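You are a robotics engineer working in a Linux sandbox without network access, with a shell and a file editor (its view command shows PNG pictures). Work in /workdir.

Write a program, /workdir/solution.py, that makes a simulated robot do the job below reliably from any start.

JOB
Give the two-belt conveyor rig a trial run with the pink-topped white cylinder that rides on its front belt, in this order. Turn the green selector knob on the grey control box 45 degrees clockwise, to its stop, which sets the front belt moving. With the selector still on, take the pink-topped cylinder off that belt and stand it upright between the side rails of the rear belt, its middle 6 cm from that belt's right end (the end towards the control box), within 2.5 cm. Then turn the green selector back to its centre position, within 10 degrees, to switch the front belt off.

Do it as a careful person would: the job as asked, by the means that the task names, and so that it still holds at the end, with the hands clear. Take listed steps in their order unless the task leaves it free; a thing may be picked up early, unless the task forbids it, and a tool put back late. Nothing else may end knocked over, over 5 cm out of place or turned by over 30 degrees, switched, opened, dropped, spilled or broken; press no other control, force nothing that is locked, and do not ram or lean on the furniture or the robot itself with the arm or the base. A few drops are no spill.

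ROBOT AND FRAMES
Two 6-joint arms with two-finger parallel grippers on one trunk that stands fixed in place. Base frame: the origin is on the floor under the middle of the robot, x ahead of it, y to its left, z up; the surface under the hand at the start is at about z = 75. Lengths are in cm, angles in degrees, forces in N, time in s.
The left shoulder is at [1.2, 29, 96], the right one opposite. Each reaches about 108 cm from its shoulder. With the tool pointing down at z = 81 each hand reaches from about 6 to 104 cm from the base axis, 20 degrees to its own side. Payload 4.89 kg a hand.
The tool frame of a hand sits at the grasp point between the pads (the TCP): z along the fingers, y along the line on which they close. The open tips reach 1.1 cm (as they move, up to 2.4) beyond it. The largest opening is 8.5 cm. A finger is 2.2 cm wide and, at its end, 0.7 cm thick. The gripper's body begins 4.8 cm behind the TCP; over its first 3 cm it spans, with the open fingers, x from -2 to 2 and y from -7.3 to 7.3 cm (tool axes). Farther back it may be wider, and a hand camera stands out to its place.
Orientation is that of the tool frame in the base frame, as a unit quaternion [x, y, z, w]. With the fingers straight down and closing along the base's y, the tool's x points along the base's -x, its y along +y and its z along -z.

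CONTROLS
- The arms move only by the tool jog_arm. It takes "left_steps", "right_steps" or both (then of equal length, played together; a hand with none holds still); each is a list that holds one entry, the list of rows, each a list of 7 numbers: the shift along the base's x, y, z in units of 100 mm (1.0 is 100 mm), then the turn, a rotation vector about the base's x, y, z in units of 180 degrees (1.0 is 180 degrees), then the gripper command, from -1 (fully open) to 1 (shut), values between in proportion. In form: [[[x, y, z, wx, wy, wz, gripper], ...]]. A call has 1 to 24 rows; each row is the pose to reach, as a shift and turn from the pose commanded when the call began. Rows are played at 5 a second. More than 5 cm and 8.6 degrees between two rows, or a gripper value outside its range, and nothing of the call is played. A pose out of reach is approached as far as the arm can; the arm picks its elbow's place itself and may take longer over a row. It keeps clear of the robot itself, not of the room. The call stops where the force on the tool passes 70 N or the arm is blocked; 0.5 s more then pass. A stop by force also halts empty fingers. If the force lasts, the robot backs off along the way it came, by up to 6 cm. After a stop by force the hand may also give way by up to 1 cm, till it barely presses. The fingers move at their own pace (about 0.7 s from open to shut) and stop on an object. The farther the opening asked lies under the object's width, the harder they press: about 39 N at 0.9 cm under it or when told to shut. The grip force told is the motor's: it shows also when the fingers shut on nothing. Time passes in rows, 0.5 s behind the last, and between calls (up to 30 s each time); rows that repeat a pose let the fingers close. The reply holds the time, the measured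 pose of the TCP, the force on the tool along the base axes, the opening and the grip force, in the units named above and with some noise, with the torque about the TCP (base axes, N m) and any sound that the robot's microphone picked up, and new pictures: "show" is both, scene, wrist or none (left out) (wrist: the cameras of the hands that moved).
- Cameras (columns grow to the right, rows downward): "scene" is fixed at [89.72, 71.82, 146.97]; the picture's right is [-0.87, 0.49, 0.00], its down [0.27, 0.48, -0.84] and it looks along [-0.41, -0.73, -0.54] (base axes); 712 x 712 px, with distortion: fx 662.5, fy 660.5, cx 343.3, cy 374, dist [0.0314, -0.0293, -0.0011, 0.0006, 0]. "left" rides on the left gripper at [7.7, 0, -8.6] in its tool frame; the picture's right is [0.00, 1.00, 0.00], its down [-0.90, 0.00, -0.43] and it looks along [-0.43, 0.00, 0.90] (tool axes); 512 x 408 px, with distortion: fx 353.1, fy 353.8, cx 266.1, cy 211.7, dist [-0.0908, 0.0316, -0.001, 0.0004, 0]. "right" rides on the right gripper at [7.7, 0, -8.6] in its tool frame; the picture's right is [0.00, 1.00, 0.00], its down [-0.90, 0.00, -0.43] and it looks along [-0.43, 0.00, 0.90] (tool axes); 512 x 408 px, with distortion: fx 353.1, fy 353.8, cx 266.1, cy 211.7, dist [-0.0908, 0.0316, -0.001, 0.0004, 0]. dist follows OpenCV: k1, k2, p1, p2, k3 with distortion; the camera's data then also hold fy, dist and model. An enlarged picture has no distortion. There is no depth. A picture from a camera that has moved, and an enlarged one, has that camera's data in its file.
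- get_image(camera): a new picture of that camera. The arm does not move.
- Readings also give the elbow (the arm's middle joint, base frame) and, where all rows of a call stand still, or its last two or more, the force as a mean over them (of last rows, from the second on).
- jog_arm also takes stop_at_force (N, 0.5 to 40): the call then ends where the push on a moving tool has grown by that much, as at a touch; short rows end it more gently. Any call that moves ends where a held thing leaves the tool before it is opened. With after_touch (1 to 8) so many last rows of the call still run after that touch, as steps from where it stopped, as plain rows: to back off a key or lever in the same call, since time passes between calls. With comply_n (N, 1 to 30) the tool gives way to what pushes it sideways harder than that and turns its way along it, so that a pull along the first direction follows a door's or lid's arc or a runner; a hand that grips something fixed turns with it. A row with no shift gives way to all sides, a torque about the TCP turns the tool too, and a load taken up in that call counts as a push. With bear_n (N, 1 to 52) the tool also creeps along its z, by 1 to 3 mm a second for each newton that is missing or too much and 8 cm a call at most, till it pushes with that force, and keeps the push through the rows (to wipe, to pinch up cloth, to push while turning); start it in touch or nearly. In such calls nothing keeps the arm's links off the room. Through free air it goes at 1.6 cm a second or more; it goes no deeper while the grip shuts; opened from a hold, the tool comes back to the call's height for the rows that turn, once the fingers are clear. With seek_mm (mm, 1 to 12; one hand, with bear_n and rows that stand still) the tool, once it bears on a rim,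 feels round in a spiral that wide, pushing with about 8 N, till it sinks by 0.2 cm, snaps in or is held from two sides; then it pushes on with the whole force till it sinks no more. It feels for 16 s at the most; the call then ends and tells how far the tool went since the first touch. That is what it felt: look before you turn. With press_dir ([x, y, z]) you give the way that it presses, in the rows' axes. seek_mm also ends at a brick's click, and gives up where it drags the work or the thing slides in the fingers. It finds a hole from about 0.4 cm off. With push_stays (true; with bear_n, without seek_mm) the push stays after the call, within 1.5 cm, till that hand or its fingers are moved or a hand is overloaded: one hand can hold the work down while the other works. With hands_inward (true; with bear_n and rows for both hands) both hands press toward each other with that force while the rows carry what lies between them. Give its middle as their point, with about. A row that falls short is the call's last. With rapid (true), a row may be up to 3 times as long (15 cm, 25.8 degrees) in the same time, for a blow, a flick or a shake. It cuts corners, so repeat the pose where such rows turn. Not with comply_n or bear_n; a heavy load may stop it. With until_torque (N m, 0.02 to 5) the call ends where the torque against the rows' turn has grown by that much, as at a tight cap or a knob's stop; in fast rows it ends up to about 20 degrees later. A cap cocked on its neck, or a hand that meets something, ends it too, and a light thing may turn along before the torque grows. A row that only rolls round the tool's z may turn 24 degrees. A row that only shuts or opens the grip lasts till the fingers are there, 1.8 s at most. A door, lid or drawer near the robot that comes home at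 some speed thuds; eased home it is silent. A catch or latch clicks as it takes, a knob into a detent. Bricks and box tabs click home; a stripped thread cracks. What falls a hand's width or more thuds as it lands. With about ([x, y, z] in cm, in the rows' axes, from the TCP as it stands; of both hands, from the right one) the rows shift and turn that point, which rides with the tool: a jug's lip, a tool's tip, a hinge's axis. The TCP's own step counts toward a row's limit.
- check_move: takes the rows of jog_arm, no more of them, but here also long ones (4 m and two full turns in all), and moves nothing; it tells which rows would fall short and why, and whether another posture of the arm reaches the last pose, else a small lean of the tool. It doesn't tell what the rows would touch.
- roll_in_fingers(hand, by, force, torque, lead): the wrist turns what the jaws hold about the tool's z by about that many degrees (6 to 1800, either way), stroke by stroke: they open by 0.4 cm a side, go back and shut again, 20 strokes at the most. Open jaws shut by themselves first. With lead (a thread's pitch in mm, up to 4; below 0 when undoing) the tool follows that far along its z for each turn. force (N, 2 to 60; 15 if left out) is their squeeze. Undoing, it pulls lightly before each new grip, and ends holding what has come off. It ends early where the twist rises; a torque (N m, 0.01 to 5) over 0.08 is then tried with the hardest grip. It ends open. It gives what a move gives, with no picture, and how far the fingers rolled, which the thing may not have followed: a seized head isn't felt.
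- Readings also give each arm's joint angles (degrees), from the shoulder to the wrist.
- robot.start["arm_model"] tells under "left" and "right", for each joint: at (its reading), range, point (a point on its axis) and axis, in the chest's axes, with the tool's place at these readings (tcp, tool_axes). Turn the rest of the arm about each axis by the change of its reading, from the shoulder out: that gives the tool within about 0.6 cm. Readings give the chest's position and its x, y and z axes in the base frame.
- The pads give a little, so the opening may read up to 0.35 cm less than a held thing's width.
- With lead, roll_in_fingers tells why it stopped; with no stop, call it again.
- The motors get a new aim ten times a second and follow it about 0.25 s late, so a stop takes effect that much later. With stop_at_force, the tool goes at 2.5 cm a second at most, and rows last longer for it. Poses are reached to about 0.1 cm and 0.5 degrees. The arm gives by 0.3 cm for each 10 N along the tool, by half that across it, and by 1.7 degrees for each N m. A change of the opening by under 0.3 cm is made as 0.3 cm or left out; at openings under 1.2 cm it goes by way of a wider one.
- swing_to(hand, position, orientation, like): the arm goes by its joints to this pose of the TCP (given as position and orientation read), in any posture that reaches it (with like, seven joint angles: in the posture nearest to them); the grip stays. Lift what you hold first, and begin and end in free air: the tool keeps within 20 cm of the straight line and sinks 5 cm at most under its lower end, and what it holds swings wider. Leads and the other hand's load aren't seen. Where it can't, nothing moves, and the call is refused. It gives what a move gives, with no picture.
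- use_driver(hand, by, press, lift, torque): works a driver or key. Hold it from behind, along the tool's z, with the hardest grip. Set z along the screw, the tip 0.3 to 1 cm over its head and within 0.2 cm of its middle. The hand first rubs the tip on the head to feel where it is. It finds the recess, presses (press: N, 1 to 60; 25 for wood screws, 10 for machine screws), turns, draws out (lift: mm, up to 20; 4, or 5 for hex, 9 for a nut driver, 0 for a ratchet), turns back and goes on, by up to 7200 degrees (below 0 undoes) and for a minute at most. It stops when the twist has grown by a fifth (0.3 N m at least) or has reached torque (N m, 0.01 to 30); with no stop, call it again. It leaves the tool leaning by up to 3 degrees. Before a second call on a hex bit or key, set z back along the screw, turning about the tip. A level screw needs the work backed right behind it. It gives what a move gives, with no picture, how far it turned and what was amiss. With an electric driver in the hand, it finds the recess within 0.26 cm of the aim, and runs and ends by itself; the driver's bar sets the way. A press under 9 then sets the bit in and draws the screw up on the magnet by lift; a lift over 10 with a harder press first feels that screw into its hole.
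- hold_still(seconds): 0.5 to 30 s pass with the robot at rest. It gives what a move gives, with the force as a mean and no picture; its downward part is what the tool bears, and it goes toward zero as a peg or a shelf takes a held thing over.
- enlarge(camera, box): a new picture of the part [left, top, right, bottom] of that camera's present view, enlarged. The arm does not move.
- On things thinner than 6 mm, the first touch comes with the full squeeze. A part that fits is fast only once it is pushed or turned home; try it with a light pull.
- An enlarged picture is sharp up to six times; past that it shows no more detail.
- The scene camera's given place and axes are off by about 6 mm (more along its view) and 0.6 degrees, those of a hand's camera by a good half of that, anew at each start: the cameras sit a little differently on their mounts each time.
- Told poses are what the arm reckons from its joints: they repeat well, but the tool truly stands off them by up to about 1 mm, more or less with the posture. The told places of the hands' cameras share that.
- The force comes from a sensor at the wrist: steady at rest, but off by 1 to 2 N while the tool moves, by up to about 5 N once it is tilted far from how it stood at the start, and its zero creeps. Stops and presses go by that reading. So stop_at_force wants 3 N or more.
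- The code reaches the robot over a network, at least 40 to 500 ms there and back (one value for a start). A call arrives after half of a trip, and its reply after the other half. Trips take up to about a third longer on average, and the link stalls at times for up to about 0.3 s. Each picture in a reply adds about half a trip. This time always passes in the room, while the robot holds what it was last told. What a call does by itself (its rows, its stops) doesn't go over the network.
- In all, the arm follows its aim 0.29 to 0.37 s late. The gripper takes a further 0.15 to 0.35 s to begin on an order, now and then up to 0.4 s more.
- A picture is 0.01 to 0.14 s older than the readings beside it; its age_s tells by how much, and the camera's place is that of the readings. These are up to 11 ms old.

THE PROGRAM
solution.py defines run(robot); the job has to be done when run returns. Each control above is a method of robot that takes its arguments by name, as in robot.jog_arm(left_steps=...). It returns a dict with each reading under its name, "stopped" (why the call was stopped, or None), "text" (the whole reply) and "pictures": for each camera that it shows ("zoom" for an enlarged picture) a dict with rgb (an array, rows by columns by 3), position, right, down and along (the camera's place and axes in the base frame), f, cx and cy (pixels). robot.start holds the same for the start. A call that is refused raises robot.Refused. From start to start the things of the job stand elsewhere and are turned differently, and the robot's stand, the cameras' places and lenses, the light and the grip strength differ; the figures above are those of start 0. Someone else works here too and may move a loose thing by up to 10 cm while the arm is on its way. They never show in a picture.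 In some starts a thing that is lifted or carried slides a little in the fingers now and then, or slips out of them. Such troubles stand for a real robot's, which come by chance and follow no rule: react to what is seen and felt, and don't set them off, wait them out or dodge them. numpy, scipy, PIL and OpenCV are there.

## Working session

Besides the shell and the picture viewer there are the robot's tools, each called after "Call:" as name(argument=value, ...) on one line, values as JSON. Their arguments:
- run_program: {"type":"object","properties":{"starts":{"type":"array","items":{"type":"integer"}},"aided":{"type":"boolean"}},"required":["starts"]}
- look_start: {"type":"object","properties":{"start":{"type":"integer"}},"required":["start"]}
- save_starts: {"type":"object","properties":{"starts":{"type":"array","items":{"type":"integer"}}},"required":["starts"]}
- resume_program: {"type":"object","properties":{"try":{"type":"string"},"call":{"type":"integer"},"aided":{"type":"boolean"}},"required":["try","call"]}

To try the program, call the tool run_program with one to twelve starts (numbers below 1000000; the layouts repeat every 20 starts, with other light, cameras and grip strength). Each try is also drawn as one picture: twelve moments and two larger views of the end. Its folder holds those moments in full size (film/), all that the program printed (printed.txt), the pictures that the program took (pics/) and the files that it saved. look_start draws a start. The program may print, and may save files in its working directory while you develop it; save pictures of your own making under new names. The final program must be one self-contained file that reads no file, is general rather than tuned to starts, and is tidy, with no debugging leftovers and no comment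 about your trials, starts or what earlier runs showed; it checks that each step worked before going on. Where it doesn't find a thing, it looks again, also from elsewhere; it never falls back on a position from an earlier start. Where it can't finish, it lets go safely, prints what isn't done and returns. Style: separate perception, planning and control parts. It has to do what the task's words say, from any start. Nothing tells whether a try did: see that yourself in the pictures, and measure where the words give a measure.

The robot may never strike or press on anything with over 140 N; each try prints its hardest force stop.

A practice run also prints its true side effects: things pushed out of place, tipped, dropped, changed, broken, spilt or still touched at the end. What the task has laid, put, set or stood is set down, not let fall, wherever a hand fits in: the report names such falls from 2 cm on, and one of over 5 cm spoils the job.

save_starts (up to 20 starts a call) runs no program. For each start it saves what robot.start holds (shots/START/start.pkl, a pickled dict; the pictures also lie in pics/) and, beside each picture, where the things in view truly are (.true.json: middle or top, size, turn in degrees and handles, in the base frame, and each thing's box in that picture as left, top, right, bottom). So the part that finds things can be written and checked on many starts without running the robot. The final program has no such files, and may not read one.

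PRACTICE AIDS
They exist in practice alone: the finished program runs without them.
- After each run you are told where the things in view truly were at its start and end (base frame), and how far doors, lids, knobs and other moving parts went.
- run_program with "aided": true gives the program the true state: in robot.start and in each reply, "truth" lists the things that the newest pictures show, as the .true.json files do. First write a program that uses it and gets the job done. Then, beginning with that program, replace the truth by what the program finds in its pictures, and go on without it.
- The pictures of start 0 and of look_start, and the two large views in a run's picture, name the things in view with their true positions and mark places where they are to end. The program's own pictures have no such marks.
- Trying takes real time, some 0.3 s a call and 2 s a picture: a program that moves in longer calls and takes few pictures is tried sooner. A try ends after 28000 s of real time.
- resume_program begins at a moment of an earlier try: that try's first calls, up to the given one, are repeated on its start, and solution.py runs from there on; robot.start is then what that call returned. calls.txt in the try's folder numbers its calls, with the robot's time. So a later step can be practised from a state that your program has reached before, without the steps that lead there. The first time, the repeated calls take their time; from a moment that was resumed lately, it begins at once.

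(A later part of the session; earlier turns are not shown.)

Call:
run_program(starts=[32,33,34,35,37,38,25,28], aided=true)

```text
start 32: the program ran to its end; ended at 121 s after 59 calls; force stops 0; side effects: none; picture: runs/007_start32/film.png
truly, at the start (base frame, cm): front belt selector middle [49.6, -32.2, 80.2], turned to 0.0 degrees (shut -45.0, open 45.0); pink-topped cylinder middle [60.0, 33.9, 86.4], turned -90.0 degrees; rear belt right end top [85.0, -6.8, 82.9], turned -90.0 degrees; power switch middle [55.9, -31.0, 79.6], turned to 11.0 degrees (shut -11.0, open 11.0); rear belt selector middle [49.6, -38.8, 80.2], turned to 0.0 degrees (shut -45.0, open 45.0); jog button middle [55.9, -43.5, 79.4], slid to -0.0 (shut 0.0, open 0.3); pink-spot cap middle [60.0, 33.9, 89.6], turned -90.0 degrees; reset button middle [55.9, -47.0, 79.4], slid to -0.0 (shut 0.0, open 0.3); speed dial middle [49.6, -45.4, 80.2], turned to 90.0 degrees (shut 0.0, open 180.0); emergency stop button middle [55.8, -52.1, 81.9], slid to 0.0 (shut 0.0, open 0.6); mains cord middle [67.5, -37.8, 75.7]; laptop lid middle [88.6, -35.4, 88.5], turned to 100.9 degrees (shut 0.0, open 135.0); black laptop middle [75.3, -37.8, 76.0], turned -80.0 degrees; mode dial middle [49.6, -51.9, 80.2], turned to 0.0 degrees (shut 0.0, open 60.0); pin note middle [61.1, -21.1, 75.0], its own corners [[58.7, -17.0, 75.0], [60.6, -25.8, 75.0], [63.6, -25.1, 75.0], [61.7, -16.3, 75.0]], 100% lying open; front drive wheel middle [59.0, -11.6, 80.1], turned to 0.0 degrees (shut 0.0, open 360.0)
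truly, at the end (base frame, cm): front belt selector middle [49.6, -32.2, 80.2], turned to 0.7 degrees (shut -45.0, open 45.0); pink-topped cylinder middle [84.8, -6.7, 86.4], turned -99.0 degrees; rear belt right end top [85.0, -6.8, 82.9], turned -90.0 degrees; rear belt selector middle [49.6, -38.8, 80.2], turned to 0.0 degrees (shut -45.0, open 45.0); power switch middle [55.9, -31.0, 79.6], turned to 11.0 degrees (shut -11.0, open 11.0); speed dial middle [49.6, -45.4, 80.2], turned to 90.0 degrees (shut 0.0, open 180.0); jog button middle [55.9, -43.5, 79.4], slid to -0.0 (shut 0.0, open 0.3); reset button middle [55.9, -47.0, 79.4], slid to -0.0 (shut 0.0, open 0.3); emergency stop button middle [55.8, -52.1, 81.9], slid to 0.0 (shut 0.0, open 0.6); mode dial middle [49.6, -51.9, 80.2], turned to 0.0 degrees (shut 0.0, open 60.0); speed table note middle [51.9, -22.1, 75.1], its own corners [[46.6, -17.1, 75.0], [46.6, -27.1, 75.0], [57.1, -27.1, 75.0], [57.1, -17.1, 75.0]], 100% lying open; front drive wheel middle [59.0, -11.6, 80.1], turned to 925.2 degrees (shut 0.0, open 360.0); pin note middle [61.1, -21.1, 75.0], its own corners [[58.7, -17.0, 75.0], [60.6, -25.8, 75.0], [63.6, -25.1, 75.0], [61.7, -16.3, 75.0]], 100% lying open; front idler wheel middle [59.1, 35.9, 80.1], turned to 925.2 degrees (shut 0.0, open 360.0); mains cord middle [67.5, -37.8, 75.7]; sensor lead middle [58.4, -12.8, 75.9]
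truly, parts that move: front belt selector turns from -45 (shut) to 45 (open) degrees: 0 at the start, -0.5 to 45 on the way, 0.7 at the end; power switch turns from -11 (shut) to 11 (open) degrees: 11 at the start, 11 to 11 on the way, 11 at the end; rear belt selector turns from -45 (shut) to 45 (open) degrees: 0 at the start, 0 to 0 on the way, 0 at the end; jog button slides from 0 (shut) to 3 (open) mm: -0 at the start, -0 to -0 on the way, -0 at the end; reset button slides from 0 (shut) to 3 (open) mm: -0 at the start, -0 to -0 on the way, -0 at the end; speed dial turns from 0 (shut) to 180 (open) degrees: 90 at the start, 90 to 90 on the way, 90 at the end; emergency stop button slides from 0 (shut) to 6 (open) mm: 0 at the start, 0 to 0 on the way, 0 at the end; laptop lid turns from 0 (shut) to 135 (open) degrees: 100.9 at the start, 100.9 to 100.9 on the way, 100.9 at the end

start 33: the program ran to its end; ended at 118 s after 58 calls; force stops 0; side effects: none; picture: runs/007_start33/film.png
truly, at the start (base frame, cm): front belt selector middle [49.6, -37.2, 80.2], turned to 0.0 degrees (shut -45.0, open 45.0); pink-topped cylinder middle [60.0, 28.9, 86.4], turned -90.0 degrees; rear belt right end top [85.1, -11.8, 82.9], turned -90.0 degrees; pink-spot cap middle [60.0, 28.9, 89.6], turned -90.0 degrees; front drive wheel middle [59.1, -16.6, 80.1], turned to 0.0 degrees (shut 0.0, open 360.0); front idler wheel middle [59.1, 30.9, 80.1], turned to 0.0 degrees (shut 0.0, open 360.0); power switch middle [55.9, -36.0, 79.6], turned to 11.0 degrees (shut -11.0, open 11.0); rear belt selector middle [49.6, -43.8, 80.2], turned to 0.0 degrees (shut -45.0, open 45.0); sensor lead middle [58.4, -17.8, 75.9]; control lead middle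 [67.9, -18.7, 78.8]; speed table note middle [51.9, -27.1, 75.1], its own corners [[46.7, -22.1, 75.0], [46.6, -32.1, 75.0], [57.1, -32.1, 75.0], [57.2, -22.1, 75.0]], 100% lying open; speed dial middle [49.6, -50.4, 80.2], turned to 90.0 degrees (shut 0.0, open 180.0); jog button middle [55.9, -48.5, 79.4], slid to -0.0 (shut 0.0, open 0.3); pin note middle [61.2, -26.1, 75.0], its own corners [[58.7, -22.0, 75.0], [60.6, -30.8, 75.0], [63.6, -30.1, 75.0], [61.7, -21.3, 75.0]], 100% lying open; reset button middle [55.9, -52.0, 79.4], slid to -0.0 (shut 0.0, open 0.3); rear drive wheel middle [84.3, -15.4, 80.1], turned to 0.0 degrees (shut 0.0, open 360.0)
truly, at the end (base frame, cm): front belt selector middle [49.6, -37.2, 80.2], turned to 0.2 degrees (shut -45.0, open 45.0); pink-topped cylinder middle [84.7, -11.6, 86.4], turned -97.0 degrees; rear belt right end top [85.1, -11.8, 82.9], turned -90.0 degrees; rear belt selector middle [49.6, -43.8, 80.2], turned to 0.0 degrees (shut -45.0, open 45.0); power switch middle [55.9, -36.0, 79.6], turned to 11.0 degrees (shut -11.0, open 11.0); speed dial middle [49.6, -50.4, 80.2], turned to 90.0 degrees (shut 0.0, open 180.0); jog button middle [55.9, -48.5, 79.4], slid to -0.0 (shut 0.0, open 0.3); reset button middle [55.9, -52.0, 79.4], slid to -0.0 (shut 0.0, open 0.3); emergency stop button middle [55.8, -57.1, 81.9], slid to 0.0 (shut 0.0, open 0.6); mode dial middle [49.6, -56.9, 80.2], turned to 0.0 degrees (shut 0.0, open 60.0); speed table note middle [51.9, -27.1, 75.1], its own corners [[46.7, -22.1, 75.0], [46.6, -32.1, 75.0], [57.1, -32.1, 75.0], [57.2, -22.1, 75.0]], 100% lying open; front drive wheel middle [59.1, -16.6, 80.1], turned to 925.2 degrees (shut 0.0, open 360.0); pin note middle [61.2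, -26.1, 75.0], its own corners [[58.7, -22.0, 75.0], [60.6, -30.8, 75.0], [63.6, -30.1, 75.0], [61.7, -21.3, 75.0]], 100% lying open; mains cord middle [67.5, -42.8, 75.7]; front idler wheel middle [59.1, 30.9, 80.1], turned to 925.2 degrees (shut 0.0, open 360.0); sensor lead middle [58.4, -17.8, 75.9]
truly, parts that move: front belt selector turns from -45 (shut) to 45 (open) degrees: 0 at the start, 0 to 45 on the way, 0.2 at the end; front drive wheel turns from 0 (shut) to 360 (open) degrees: 0 at the start, 0 to 925.2 on the way, 925.2 at the end; front idler wheel turns from 0 (shut) to 360 (open) degrees: 0 at the start, 0 to 925.2 on the way, 925.2 at the end; power switch turns from -11 (shut) to 11 (open) degrees: 11 at the start, 11 to 11 on the way, 11 at the end; rear belt selector turns from -45 (shut) to 45 (open) degrees: 0 at the start, 0 to 0 on the way, 0 at the end; speed dial turns from 0 (shut) to 180 (open) degrees: 90 at the start, 90 to 90 on the way, 90 at the end; jog button slides from 0 (shut) to 3 (open) mm: -0 at the start, -0 to -0 on the way, -0 at the end; reset button slides from 0 (shut) to 3 (open) mm: -0 at the start, -0 to -0 on the way, -0 at the end

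start 34: the program ran to its end; ended at 124 s after 59 calls; force stops 0; side effects: none; picture: runs/007_start34/film.png
truly, at the start (base frame, cm): front belt selector middle [54.6, -37.2, 80.2], turned to 0.0 degrees (shut -45.0, open 45.0); pink-topped cylinder middle [65.0, 28.9, 86.4], turned -90.0 degrees; rear belt right end top [90.1, -11.8, 82.9], turned -90.0 degrees; pink-spot cap middle [65.0, 28.9, 89.6], turned -90.0 degrees; front idler wheel middle [64.1, 30.9, 80.1], turned to 0.0 degrees (shut 0.0, open 360.0); rear belt selector middle [54.6, -43.8, 80.2], turned to 0.0 degrees (shut -45.0, open 45.0); speed dial middle [54.6, -50.4, 80.2], turned to 90.0 degrees (shut 0.0, open 180.0); power switch middle [60.9, -36.0, 79.6], turned to 11.0 degrees (shut -11.0, open 11.0); jog button middle [60.9, -48.5, 79.4], slid to -0.0 (shut 0.0, open 0.3); mode dial middle [54.6, -56.9, 80.2], turned to 0.0 degrees (shut 0.0, open 60.0); reset button middle [60.9, -52.0, 79.4], slid to -0.0 (shut 0.0, open 0.3); emergency stop button middle [60.8, -57.1, 81.9], slid to 0.0 (shut 0.0, open 0.6); speed table note middle [56.9, -27.1, 75.1], its own corners [[51.7, -22.1, 75.0], [51.6, -32.1, 75.0], [62.1, -32.1, 75.0], [62.2, -22.1, 75.0]], 100% lying open; front drive wheel middle [64.1, -16.6, 80.1], turned to 0.0 degrees (shut 0.0, open 360.0); blue-spot cap middle [56.1, -66.7, 82.1], turned -90.0 degrees; pin note middle [66.2, -26.1, 75.0], its own corners [[63.7, -22.0, 75.0], [65.6, -30.8, 75.0], [68.6, -30.1, 75.0], [66.7, -21.3, 75.0]], 100% lying open
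truly, at the end (base frame, cm): front belt selector middle [54.6, -37.2, 80.2], turned to 0.5 degrees (shut -45.0, open 45.0); pink-topped cylinder middle [89.7, -11.7, 86.4], turned -98.0 degrees; rear belt right end top [90.1, -11.8, 82.9], turned -90.0 degrees; rear belt selector middle [54.6, -43.8, 80.2], turned to 0.0 degrees (shut -45.0, open 45.0); power switch middle [60.9, -36.0, 79.6], turned to 11.0 degrees (shut -11.0, open 11.0); speed dial middle [54.6, -50.4, 80.2], turned to 90.0 degrees (shut 0.0, open 180.0); jog button middle [60.9, -48.5, 79.4], slid to -0.0 (shut 0.0, open 0.3); reset button middle [60.9, -52.0, 79.4], slid to -0.0 (shut 0.0, open 0.3); emergency stop button middle [60.8, -57.1, 81.9], slid to 0.0 (shut 0.0, open 0.6); mode dial middle [54.6, -56.9, 80.2], turned to 0.0 degrees (shut 0.0, open 60.0); speed table note middle [56.9, -27.1, 75.1], its own corners [[51.7, -22.1, 75.0], [51.6, -32.1, 75.0], [62.1, -32.1, 75.0], [62.2, -22.1, 75.0]], 100% lying open; front drive wheel middle [64.1, -16.6, 80.1], turned to 925.2 degrees (shut 0.0, open 360.0); pin note middle [66.2, -26.1, 75.0], its own corners [[63.7, -22.0, 75.0], [65.6, -30.8, 75.0], [68.6, -30.1, 75.0], [66.7, -21.3, 75.0]], 100% lying open; mains cord middle [72.5, -42.8, 75.7]; sensor lead middle [63.4, -17.8, 75.9]; blue-spot cap middle [56.1, -66.7, 82.1], turned -90.0 degrees
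truly, parts that move: front belt selector turns from -45 (shut) to 45 (open) degrees: 0 at the start, 0 to 45 on the way, 0.5 at the end; front idler wheel turns from 0 (shut) to 360 (open) degrees: 0 at the start, 0 to 925.2 on the way, 925.2 at the end; rear belt selector turns from -45 (shut) to 45 (open) degrees: 0 at the start, 0 to 0 on the way, 0 at the end; speed dial turns from 0 (shut) to 180 (open) degrees: 90 at the start, 90 to 90 on the way, 90 at the end; power switch turns from -11 (shut) to 11 (open) degrees: 11 at the start, 11 to 11 on the way, 11 at the end; jog button slides from 0 (shut) to 3 (open) mm: -0 at the start, -0 to -0 on the way, -0 at the end; mode dial turns from 0 (shut) to 60 (open) degrees: 0 at the start, 0 to 0 on the way, 0 at the end; reset button slides from 0 (shut) to 3 (open) mm: -0 at the start, -0 to -0 on the way, -0 at the end

start 35: the program ran to its end; ended at 113 s after 58 calls; force stops 0; side effects: none; picture: runs/007_start35/film.png
truly, at the start (base frame, cm): front belt selector middle [54.6, -32.2, 80.2], turned to 0.0 degrees (shut -45.0, open 45.0); pink-topped cylinder middle [65.0, 33.9, 86.4], turned -90.0 degrees; rear belt right end top [90.1, -6.8, 82.9], turned -90.0 degrees; pink-spot cap middle [65.0, 33.9, 89.6], turned -90.0 degrees; rear belt selector middle [54.6, -38.8, 80.2], turned to 0.0 degrees (shut -45.0, open 45.0); power switch middle [60.9, -31.0, 79.6], turned to 11.0 degrees (shut -11.0, open 11.0); speed dial middle [54.6, -45.4, 80.2], turned to 90.0 degrees (shut 0.0, open 180.0); jog button middle [60.9, -43.5, 79.4], slid to -0.0 (shut 0.0, open 0.3); emergency stop button middle [60.8, -52.1, 81.9], slid to 0.0 (shut 0.0, open 0.6); reset button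 middle [60.9, -47.0, 79.4], slid to -0.0 (shut 0.0, open 0.3); mode dial middle [54.6, -51.9, 80.2], turned to 0.0 degrees (shut 0.0, open 60.0); front idler wheel middle [64.1, 35.9, 80.1], turned to 0.0 degrees (shut 0.0, open 360.0); mains cord middle [72.5, -37.8, 75.7]; speed table note middle [56.9, -22.1, 75.1], its own corners [[51.7, -17.1, 75.0], [51.6, -27.1, 75.0], [62.1, -27.1, 75.0], [62.2, -17.1, 75.0]], 100% lying open; blue-spot cap middle [56.1, -61.7, 82.1], turned -90.0 degrees; yellow-spot cap middle [62.9, -61.7, 82.1], turned 10.0 degrees
truly, at the end (base frame, cm): front belt selector middle [54.6, -32.2, 80.2], turned to 0.6 degrees (shut -45.0, open 45.0); pink-topped cylinder middle [90.0, -6.8, 86.4], turned -97.0 degrees; rear belt right end top [90.1, -6.8, 82.9], turned -90.0 degrees; rear belt selector middle [54.6, -38.8, 80.2], turned to 0.0 degrees (shut -45.0, open 45.0); power switch middle [60.9, -31.0, 79.6], turned to 11.0 degrees (shut -11.0, open 11.0); speed dial middle [54.6, -45.4, 80.2], turned to 90.0 degrees (shut 0.0, open 180.0); jog button middle [60.9, -43.5, 79.4], slid to -0.0 (shut 0.0, open 0.3); reset button middle [60.9, -47.0, 79.4], slid to -0.0 (shut 0.0, open 0.3); emergency stop button middle [60.8, -52.1, 81.9], slid to 0.0 (shut 0.0, open 0.6); mode dial middle [54.6, -51.9, 80.2], turned to 0.0 degrees (shut 0.0, open 60.0); speed table note middle [56.9, -22.1, 75.1], its own corners [[51.7, -17.1, 75.0], [51.6, -27.1, 75.0], [62.1, -27.1, 75.0], [62.2, -17.1, 75.0]], 100% lying open; front drive wheel middle [64.1, -11.6, 80.1], turned to 925.2 degrees (shut 0.0, open 360.0); pin note middle [66.2, -21.1, 75.0], its own corners [[63.7, -17.0, 75.0], [65.6, -25.8, 75.0], [68.6, -25.1, 75.0], [66.7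, -16.3, 75.0]], 100% lying open; mains cord middle [72.5, -37.8, 75.7]; sensor lead middle [63.4, -12.8, 75.9]; control lead middle [72.9, -13.7, 78.8]
truly, parts that move: front belt selector turns from -45 (shut) to 45 (open) degrees: 0 at the start, 0 to 45 on the way, 0.6 at the end; rear belt selector turns from -45 (shut) to 45 (open) degrees: 0 at the start, 0 to 0 on the way, 0 at the end; power switch turns from -11 (shut) to 11 (open) degrees: 11 at the start, 11 to 11 on the way, 11 at the end; speed dial turns from 0 (shut) to 180 (open) degrees: 90 at the start, 90 to 90 on the way, 90 at the end; jog button slides from 0 (shut) to 3 (open) mm: -0 at the start, -0 to -0 on the way, -0 at the end; emergency stop button slides from 0 (shut) to 6 (open) mm: 0 at the start, 0 to 0 on the way, 0 at the end; reset button slides from 0 (shut) to 3 (open) mm: -0 at the start, -0 to -0 on the way, -0 at the end; mode dial turns from 0 (shut) to 60 (open) degrees: 0 at the start, 0 to 0 on the way, 0 at the end

start 37: the program ran to its end; ended at 110 s after 58 calls; force stops 0; side effects: none; picture: runs/007_start37/film.png
truly, at the start (base frame, cm): front belt selector middle [54.6, -37.2, 80.2], turned to 0.0 degrees (shut -45.0, open 45.0); pink-topped cylinder middle [65.0, 28.9, 86.4], turned -90.0 degrees; rear belt right end top [90.1, -11.8, 82.9], turned -90.0 degrees; pink-spot cap middle [65.0, 28.9, 89.6], turned -90.0 degrees; front idler wheel middle [64.1, 30.9, 80.1], turned to 0.0 degrees (shut 0.0, open 360.0); rear belt selector middle [54.6, -43.8, 80.2], turned to 0.0 degrees (shut -45.0, open 45.0); power switch middle [60.9, -36.0, 79.6], turned to 11.0 degrees (shut -11.0, open 11.0); speed dial middle [54.6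, -50.4, 80.2], turned to 90.0 degrees (shut 0.0, open 180.0); front drive wheel middle [64.1, -16.6, 80.1], turned to 0.0 degrees (shut 0.0, open 360.0); jog button middle [60.9, -48.5, 79.4], slid to -0.0 (shut 0.0, open 0.3); speed table note middle [56.9, -27.1, 75.1], its own corners [[51.7, -22.1, 75.0], [51.6, -32.1, 75.0], [62.1, -32.1, 75.0], [62.2, -22.1, 75.0]], 100% lying open; mode dial middle [54.6, -56.9, 80.2], turned to 0.0 degrees (shut 0.0, open 60.0); reset button middle [60.9, -52.0, 79.4], slid to -0.0 (shut 0.0, open 0.3); emergency stop button middle [60.8, -57.1, 81.9], slid to 0.0 (shut 0.0, open 0.6); sensor lead middle [63.4, -17.8, 75.9]
truly, at the end (base frame, cm): front belt selector middle [54.6, -37.2, 80.2], turned to 0.2 degrees (shut -45.0, open 45.0); pink-topped cylinder middle [89.9, -11.7, 86.4], turned -97.0 degrees; rear belt right end top [90.1, -11.8, 82.9], turned -90.0 degrees; rear belt selector middle [54.6, -43.8, 80.2], turned to 0.0 degrees (shut -45.0, open 45.0); power switch middle [60.9, -36.0, 79.6], turned to 11.0 degrees (shut -11.0, open 11.0); speed dial middle [54.6, -50.4, 80.2], turned to 90.0 degrees (shut 0.0, open 180.0); jog button middle [60.9, -48.5, 79.4], slid to -0.0 (shut 0.0, open 0.3); reset button middle [60.9, -52.0, 79.4], slid to -0.0 (shut 0.0, open 0.3); emergency stop button middle [60.8, -57.1, 81.9], slid to 0.0 (shut 0.0, open 0.6); mode dial middle [54.6, -56.9, 80.2], turned to 0.0 degrees (shut 0.0, open 60.0); speed table note middle [56.9, -27.1, 75.1], its own corners [[51.7, -22.1, 75.0], [51.6, -32.1, 75.0], [62.1, -32.1, 75.0], [62.2, -22.1, 75.0]], 100% lying open; front drive wheel middle [64.1, -16.6, 80.1], turned to 925.2 degrees (shut 0.0, open 360.0); pin note middle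 [66.2, -26.1, 75.0], its own corners [[63.7, -22.0, 75.0], [65.6, -30.8, 75.0], [68.6, -30.1, 75.0], [66.7, -21.3, 75.0]], 100% lying open; mains cord middle [72.5, -42.8, 75.7]; sensor lead middle [63.4, -17.8, 75.9]; control lead middle [72.9, -18.7, 78.8]
truly, parts that move: front belt selector turns from -45 (shut) to 45 (open) degrees: 0 at the start, -0.1 to 45 on the way, 0.2 at the end; front idler wheel turns from 0 (shut) to 360 (open) degrees: 0 at the start, 0 to 925.2 on the way, 925.2 at the end; rear belt selector turns from -45 (shut) to 45 (open) degrees: 0 at the start, 0 to 0 on the way, 0 at the end; power switch turns from -11 (shut) to 11 (open) degrees: 11 at the start, 11 to 11 on the way, 11 at the end; speed dial turns from 0 (shut) to 180 (open) degrees: 90 at the start, 90 to 90 on the way, 90 at the end; front drive wheel turns from 0 (shut) to 360 (open) degrees: 0 at the start, 0 to 925.2 on the way, 925.2 at the end; jog button slides from 0 (shut) to 3 (open) mm: -0 at the start, -0 to -0 on the way, -0 at the end; mode dial turns from 0 (shut) to 60 (open) degrees: 0 at the start, 0 to 0 on the way, 0 at the end

start 38: the program ran to its end; ended at 123 s after 59 calls; force stops 0; side effects: none; picture: runs/007_start38/film.png
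truly, at the start (base frame, cm): front belt selector middle [49.6, -32.2, 80.2], turned to 0.0 degrees (shut -45.0, open 45.0); pink-topped cylinder middle [60.0, 33.9, 86.4], turned -90.0 degrees; rear belt right end top [85.0, -6.8, 82.9], turned -90.0 degrees; pink-spot cap middle [60.0, 33.9, 89.6], turned -90.0 degrees; power switch middle [55.9, -31.0, 79.6], turned to 11.0 degrees (shut -11.0, open 11.0); rear belt selector middle [49.6, -38.8, 80.2], turned to 0.0 degrees (shut -45.0, open 45.0); front drive wheel middle [59.0, -11.6, 80.1], turned to 0.0 degrees (shut 0.0, open 360.0); speed dial middle [49.6, -45.4, 80.2], turned to 90.0 degrees (shut 0.0, open 180.0); jog button middle [55.9, -43.5, 79.4], slid to -0.0 (shut 0.0, open 0.3); speed table note middle [51.9, -22.1, 75.1], its own corners [[46.6, -17.1, 75.0], [46.6, -27.1, 75.0], [57.1, -27.1, 75.0], [57.1, -17.1, 75.0]], 100% lying open; reset button middle [55.9, -47.0, 79.4], slid to -0.0 (shut 0.0, open 0.3); pin note middle [61.1, -21.1, 75.0], its own corners [[58.7, -17.0, 75.0], [60.6, -25.8, 75.0], [63.6, -25.1, 75.0], [61.7, -16.3, 75.0]], 100% lying open; emergency stop button middle [55.8, -52.1, 81.9], slid to 0.0 (shut 0.0, open 0.6); sensor lead middle [58.4, -12.8, 75.9]; front idler wheel middle [59.1, 35.9, 80.1], turned to 0.0 degrees (shut 0.0, open 360.0); control lead middle [67.9, -13.7, 78.8]
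truly, at the end (base frame, cm): front belt selector middle [49.6, -32.2, 80.2], turned to 0.6 degrees (shut -45.0, open 45.0); pink-topped cylinder middle [84.9, -6.7, 86.4], turned -100.0 degrees; rear belt right end top [85.0, -6.8, 82.9], turned -90.0 degrees; rear belt selector middle [49.6, -38.8, 80.2], turned to 0.0 degrees (shut -45.0, open 45.0); power switch middle [55.9, -31.0, 79.6], turned to 11.0 degrees (shut -11.0, open 11.0); speed dial middle [49.6, -45.4, 80.2], turned to 90.0 degrees (shut 0.0, open 180.0); jog button middle [55.9, -43.5, 79.4], slid to -0.0 (shut 0.0, open 0.3); reset button middle [55.9, -47.0, 79.4], slid to -0.0 (shut 0.0, open 0.3); emergency stop button middle [55.8, -52.1, 81.9], slid to 0.0 (shut 0.0, open 0.6); mode dial middle [49.6, -51.9, 80.2], turned to 0.0 degrees (shut 0.0, open 60.0); speed table note middle [51.9, -22.1, 75.1], its own corners [[46.6, -17.1, 75.0], [46.6, -27.1, 75.0], [57.1, -27.1, 75.0], [57.1, -17.1, 75.0]], 100% lying open; front drive wheel middle [59.0, -11.6, 80.1], turned to 925.2 degrees (shut 0.0, open 360.0); pin note middle [61.1, -21.1, 75.0], its own corners [[58.7, -17.0, 75.0], [60.6, -25.8, 75.0], [63.6, -25.1, 75.0], [61.7, -16.3, 75.0]], 100% lying open; front idler wheel middle [59.1, 35.9, 80.1], turned to 925.2 degrees (shut 0.0, open 360.0); mains cord middle [67.5, -37.8, 75.7]; sensor lead middle [58.4, -12.8, 75.9]
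truly, parts that move: front belt selector turns from -45 (shut) to 45 (open) degrees: 0 at the start, -0.3 to 45 on the way, 0.6 at the end; power switch turns from -11 (shut) to 11 (open) degrees: 11 at the start, 11 to 11 on the way, 11 at the end; rear belt selector turns from -45 (shut) to 45 (open) degrees: 0 at the start, 0 to 0 on the way, 0 at the end; front drive wheel turns from 0 (shut) to 360 (open) degrees: 0 at the start, 0 to 925.2 on the way, 925.2 at the end; speed dial turns from 0 (shut) to 180 (open) degrees: 90 at the start, 90 to 90 on the way, 90 at the end; jog button slides from 0 (shut) to 3 (open) mm: -0 at the start, -0 to -0 on the way, -0 at the end; reset button slides from 0 (shut) to 3 (open) mm: -0 at the start, -0 to -0 on the way, -0 at the end; emergency stop button slides from 0 (shut) to 6 (open) mm: 0 at the start, 0 to 0 on the way, 0 at the end

start 25: the program ran to its end; ended at 126 s after 60 calls; force stops 0; side effects: none; picture: runs/007_start25/film.png
truly, at the start (base frame, cm): front belt selector middle [49.6, -22.2, 80.2], turned to 0.0 degrees (shut -45.0, open 45.0); pink-topped cylinder middle [60.0, 43.9, 86.4], turned -90.0 degrees; rear belt right end top [85.1, 3.2, 82.9], turned -90.0 degrees; emergency stop button middle [55.8, -42.1, 81.9], slid to 0.0 (shut 0.0, open 0.6); jog button middle [55.9, -33.5, 79.4], slid to -0.0 (shut 0.0, open 0.3); reset button middle [55.9, -37.0, 79.4], slid to -0.0 (shut 0.0, open 0.3); pink-spot cap middle [60.0, 43.9, 89.6], turned -90.0 degrees; rear belt selector middle [49.6, -28.8, 80.2], turned to 0.0 degrees (shut -45.0, open 45.0); speed dial middle [49.6, -35.4, 80.2], turned to 90.0 degrees (shut 0.0, open 180.0); power switch middle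 [55.9, -21.0, 79.6], turned to 11.0 degrees (shut -11.0, open 11.0); laptop lid middle [88.6, -25.4, 88.5], turned to 100.9 degrees (shut 0.0, open 135.0); mode dial middle [49.6, -41.9, 80.2], turned to 0.0 degrees (shut 0.0, open 60.0); yellow-spot cap middle [57.9, -51.7, 82.1], turned 10.0 degrees; mains cord middle [67.5, -27.8, 75.7]; blue-spot cap middle [51.1, -51.7, 82.1], turned -90.0 degrees; black laptop middle [75.3, -27.8, 76.0], turned -80.0 degrees
truly, at the end (base frame, cm): front belt selector middle [49.6, -22.2, 80.2], turned to 0.0 degrees (shut -45.0, open 45.0); pink-topped cylinder middle [84.9, 3.1, 86.4], turned -79.0 degrees; rear belt right end top [85.1, 3.2, 82.9], turned -90.0 degrees; rear belt selector middle [49.6, -28.8, 80.2], turned to 0.0 degrees (shut -45.0, open 45.0); power switch middle [55.9, -21.0, 79.6], turned to 11.0 degrees (shut -11.0, open 11.0); speed dial middle [49.6, -35.4, 80.2], turned to 90.0 degrees (shut 0.0, open 180.0); jog button middle [55.9, -33.5, 79.4], slid to -0.0 (shut 0.0, open 0.3); reset button middle [55.9, -37.0, 79.4], slid to -0.0 (shut 0.0, open 0.3); emergency stop button middle [55.8, -42.1, 81.9], slid to 0.0 (shut 0.0, open 0.6); mode dial middle [49.6, -41.9, 80.2], turned to 0.0 degrees (shut 0.0, open 60.0); speed table note middle [51.9, -12.1, 75.1], its own corners [[46.6, -7.1, 75.0], [46.6, -17.1, 75.0], [57.1, -17.1, 75.0], [57.1, -7.1, 75.0]], 100% lying open; front drive wheel middle [59.1, -1.6, 80.1], turned to 925.2 degrees (shut 0.0, open 360.0); pin note middle [61.1, -11.1, 75.0], its own corners [[58.7, -7.0, 75.0], [60.6, -15.8, 75.0], [63.6, -15.1, 75.0], [61.7, -6.3, 75.0]], 100% lying open; mains cord middle [67.5, -27.8, 75.7]; front idler wheel middle [59.1,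 45.9, 80.1], turned to 925.2 degrees (shut 0.0, open 360.0); sensor lead middle [58.4, -2.8, 75.9]
truly, parts that move: front belt selector turns from -45 (shut) to 45 (open) degrees: 0 at the start, -0.4 to 45 on the way, 0 at the end; emergency stop button slides from 0 (shut) to 6 (open) mm: 0 at the start, 0 to 0 on the way, 0 at the end; jog button slides from 0 (shut) to 3 (open) mm: -0 at the start, -0 to -0 on the way, -0 at the end; reset button slides from 0 (shut) to 3 (open) mm: -0 at the start, -0 to -0 on the way, -0 at the end; rear belt selector turns from -45 (shut) to 45 (open) degrees: 0 at the start, 0 to 0 on the way, 0 at the end; speed dial turns from 0 (shut) to 180 (open) degrees: 90 at the start, 90 to 90 on the way, 90 at the end; power switch turns from -11 (shut) to 11 (open) degrees: 11 at the start, 11 to 11 on the way, 11 at the end; laptop lid turns from 0 (shut) to 135 (open) degrees: 100.9 at the start, 100.9 to 100.9 on the way, 100.9 at the end

start 28: the program ran to its end; ended at 122 s after 58 calls; force stops 0; side effects: none; picture: runs/007_start28/film.png
truly, at the start (base frame, cm): front belt selector middle [59.6, -42.2, 80.2], turned to 0.0 degrees (shut -45.0, open 45.0); pink-topped cylinder middle [70.0, 23.9, 86.4], turned -90.0 degrees; rear belt right end top [95.0, -16.8, 82.9], turned -90.0 degrees; pink-spot cap middle [70.0, 23.9, 89.6], turned -90.0 degrees; rear belt selector middle [59.6, -48.8, 80.2], turned to 0.0 degrees (shut -45.0, open 45.0); speed dial middle [59.6, -55.4, 80.2], turned to 90.0 degrees (shut 0.0, open 180.0); jog button middle [65.9, -53.5, 79.4], slid to -0.0 (shut 0.0, open 0.3); emergency stop button middle [65.8, -62.1, 81.9], slid to 0.0 (shut 0.0, open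 0.6); power switch middle [65.9, -41.0, 79.6], turned to 11.0 degrees (shut -11.0, open 11.0); reset button middle [65.9, -57.0, 79.4], slid to -0.0 (shut 0.0, open 0.3); front idler wheel middle [69.1, 25.9, 80.1], turned to 0.0 degrees (shut 0.0, open 360.0); mode dial middle [59.6, -61.9, 80.2], turned to 0.0 degrees (shut 0.0, open 60.0); blue-spot cap middle [61.1, -71.7, 82.1], turned -90.0 degrees; yellow-spot cap middle [67.9, -71.7, 82.1], turned 10.0 degrees; mains cord middle [77.4, -47.8, 75.7]; speed table note middle [61.9, -32.1, 75.1], its own corners [[56.6, -27.1, 75.0], [56.6, -37.1, 75.0], [67.1, -37.1, 75.0], [67.1, -27.1, 75.0]], 100% lying open
truly, at the end (base frame, cm): front belt selector middle [59.6, -42.2, 80.2], turned to -0.2 degrees (shut -45.0, open 45.0); pink-topped cylinder middle [94.9, -16.7, 86.4], turned -94.0 degrees; rear belt right end top [95.0, -16.8, 82.9], turned -90.0 degrees; rear belt selector middle [59.6, -48.8, 80.2], turned to 0.0 degrees (shut -45.0, open 45.0); power switch middle [65.9, -41.0, 79.6], turned to 11.0 degrees (shut -11.0, open 11.0); speed dial middle [59.6, -55.4, 80.2], turned to 90.0 degrees (shut 0.0, open 180.0); jog button middle [65.9, -53.5, 79.4], slid to -0.0 (shut 0.0, open 0.3); reset button middle [65.9, -57.0, 79.4], slid to -0.0 (shut 0.0, open 0.3); emergency stop button middle [65.8, -62.1, 81.9], slid to 0.0 (shut 0.0, open 0.6); mode dial middle [59.6, -61.9, 80.2], turned to 0.0 degrees (shut 0.0, open 60.0); speed table note middle [61.9, -32.1, 75.1], its own corners [[56.6, -27.1, 75.0], [56.6, -37.1, 75.0], [67.1, -37.1, 75.0], [67.1, -27.1, 75.0]], 100% lying open; front drive wheel middle [69.0, -21.6, 80.1], turned to 925.2 degrees (shut 0.0, open 360.0); pin note middle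 [71.1, -31.1, 75.0], its own corners [[68.7, -27.0, 75.0], [70.6, -35.8, 75.0], [73.6, -35.1, 75.0], [71.7, -26.3, 75.0]], 100% lying open; mains cord middle [77.4, -47.8, 75.7]; sensor lead middle [68.4, -22.8, 75.9]; blue-spot cap middle [61.1, -71.7, 82.1], turned -90.0 degrees
truly, parts that move: front belt selector turns from -45 (shut) to 45 (open) degrees: 0 at the start, -0.3 to 45 on the way, -0.2 at the end; rear belt selector turns from -45 (shut) to 45 (open) degrees: 0 at the start, 0 to 0 on the way, 0 at the end; speed dial turns from 0 (shut) to 180 (open) degrees: 90 at the start, 90 to 90 on the way, 90 at the end; jog button slides from 0 (shut) to 3 (open) mm: -0 at the start, -0 to -0 on the way, -0 at the end; emergency stop button slides from 0 (shut) to 6 (open) mm: 0 at the start, 0 to 0 on the way, 0 at the end; power switch turns from -11 (shut) to 11 (open) degrees: 11 at the start, 11 to 11 on the way, 11 at the end; reset button slides from 0 (shut) to 3 (open) mm: -0 at the start, -0 to -0 on the way, -0 at the end; front idler wheel turns from 0 (shut) to 360 (open) degrees: 0 at the start, 0 to 0 on the way, 0 at the end
```

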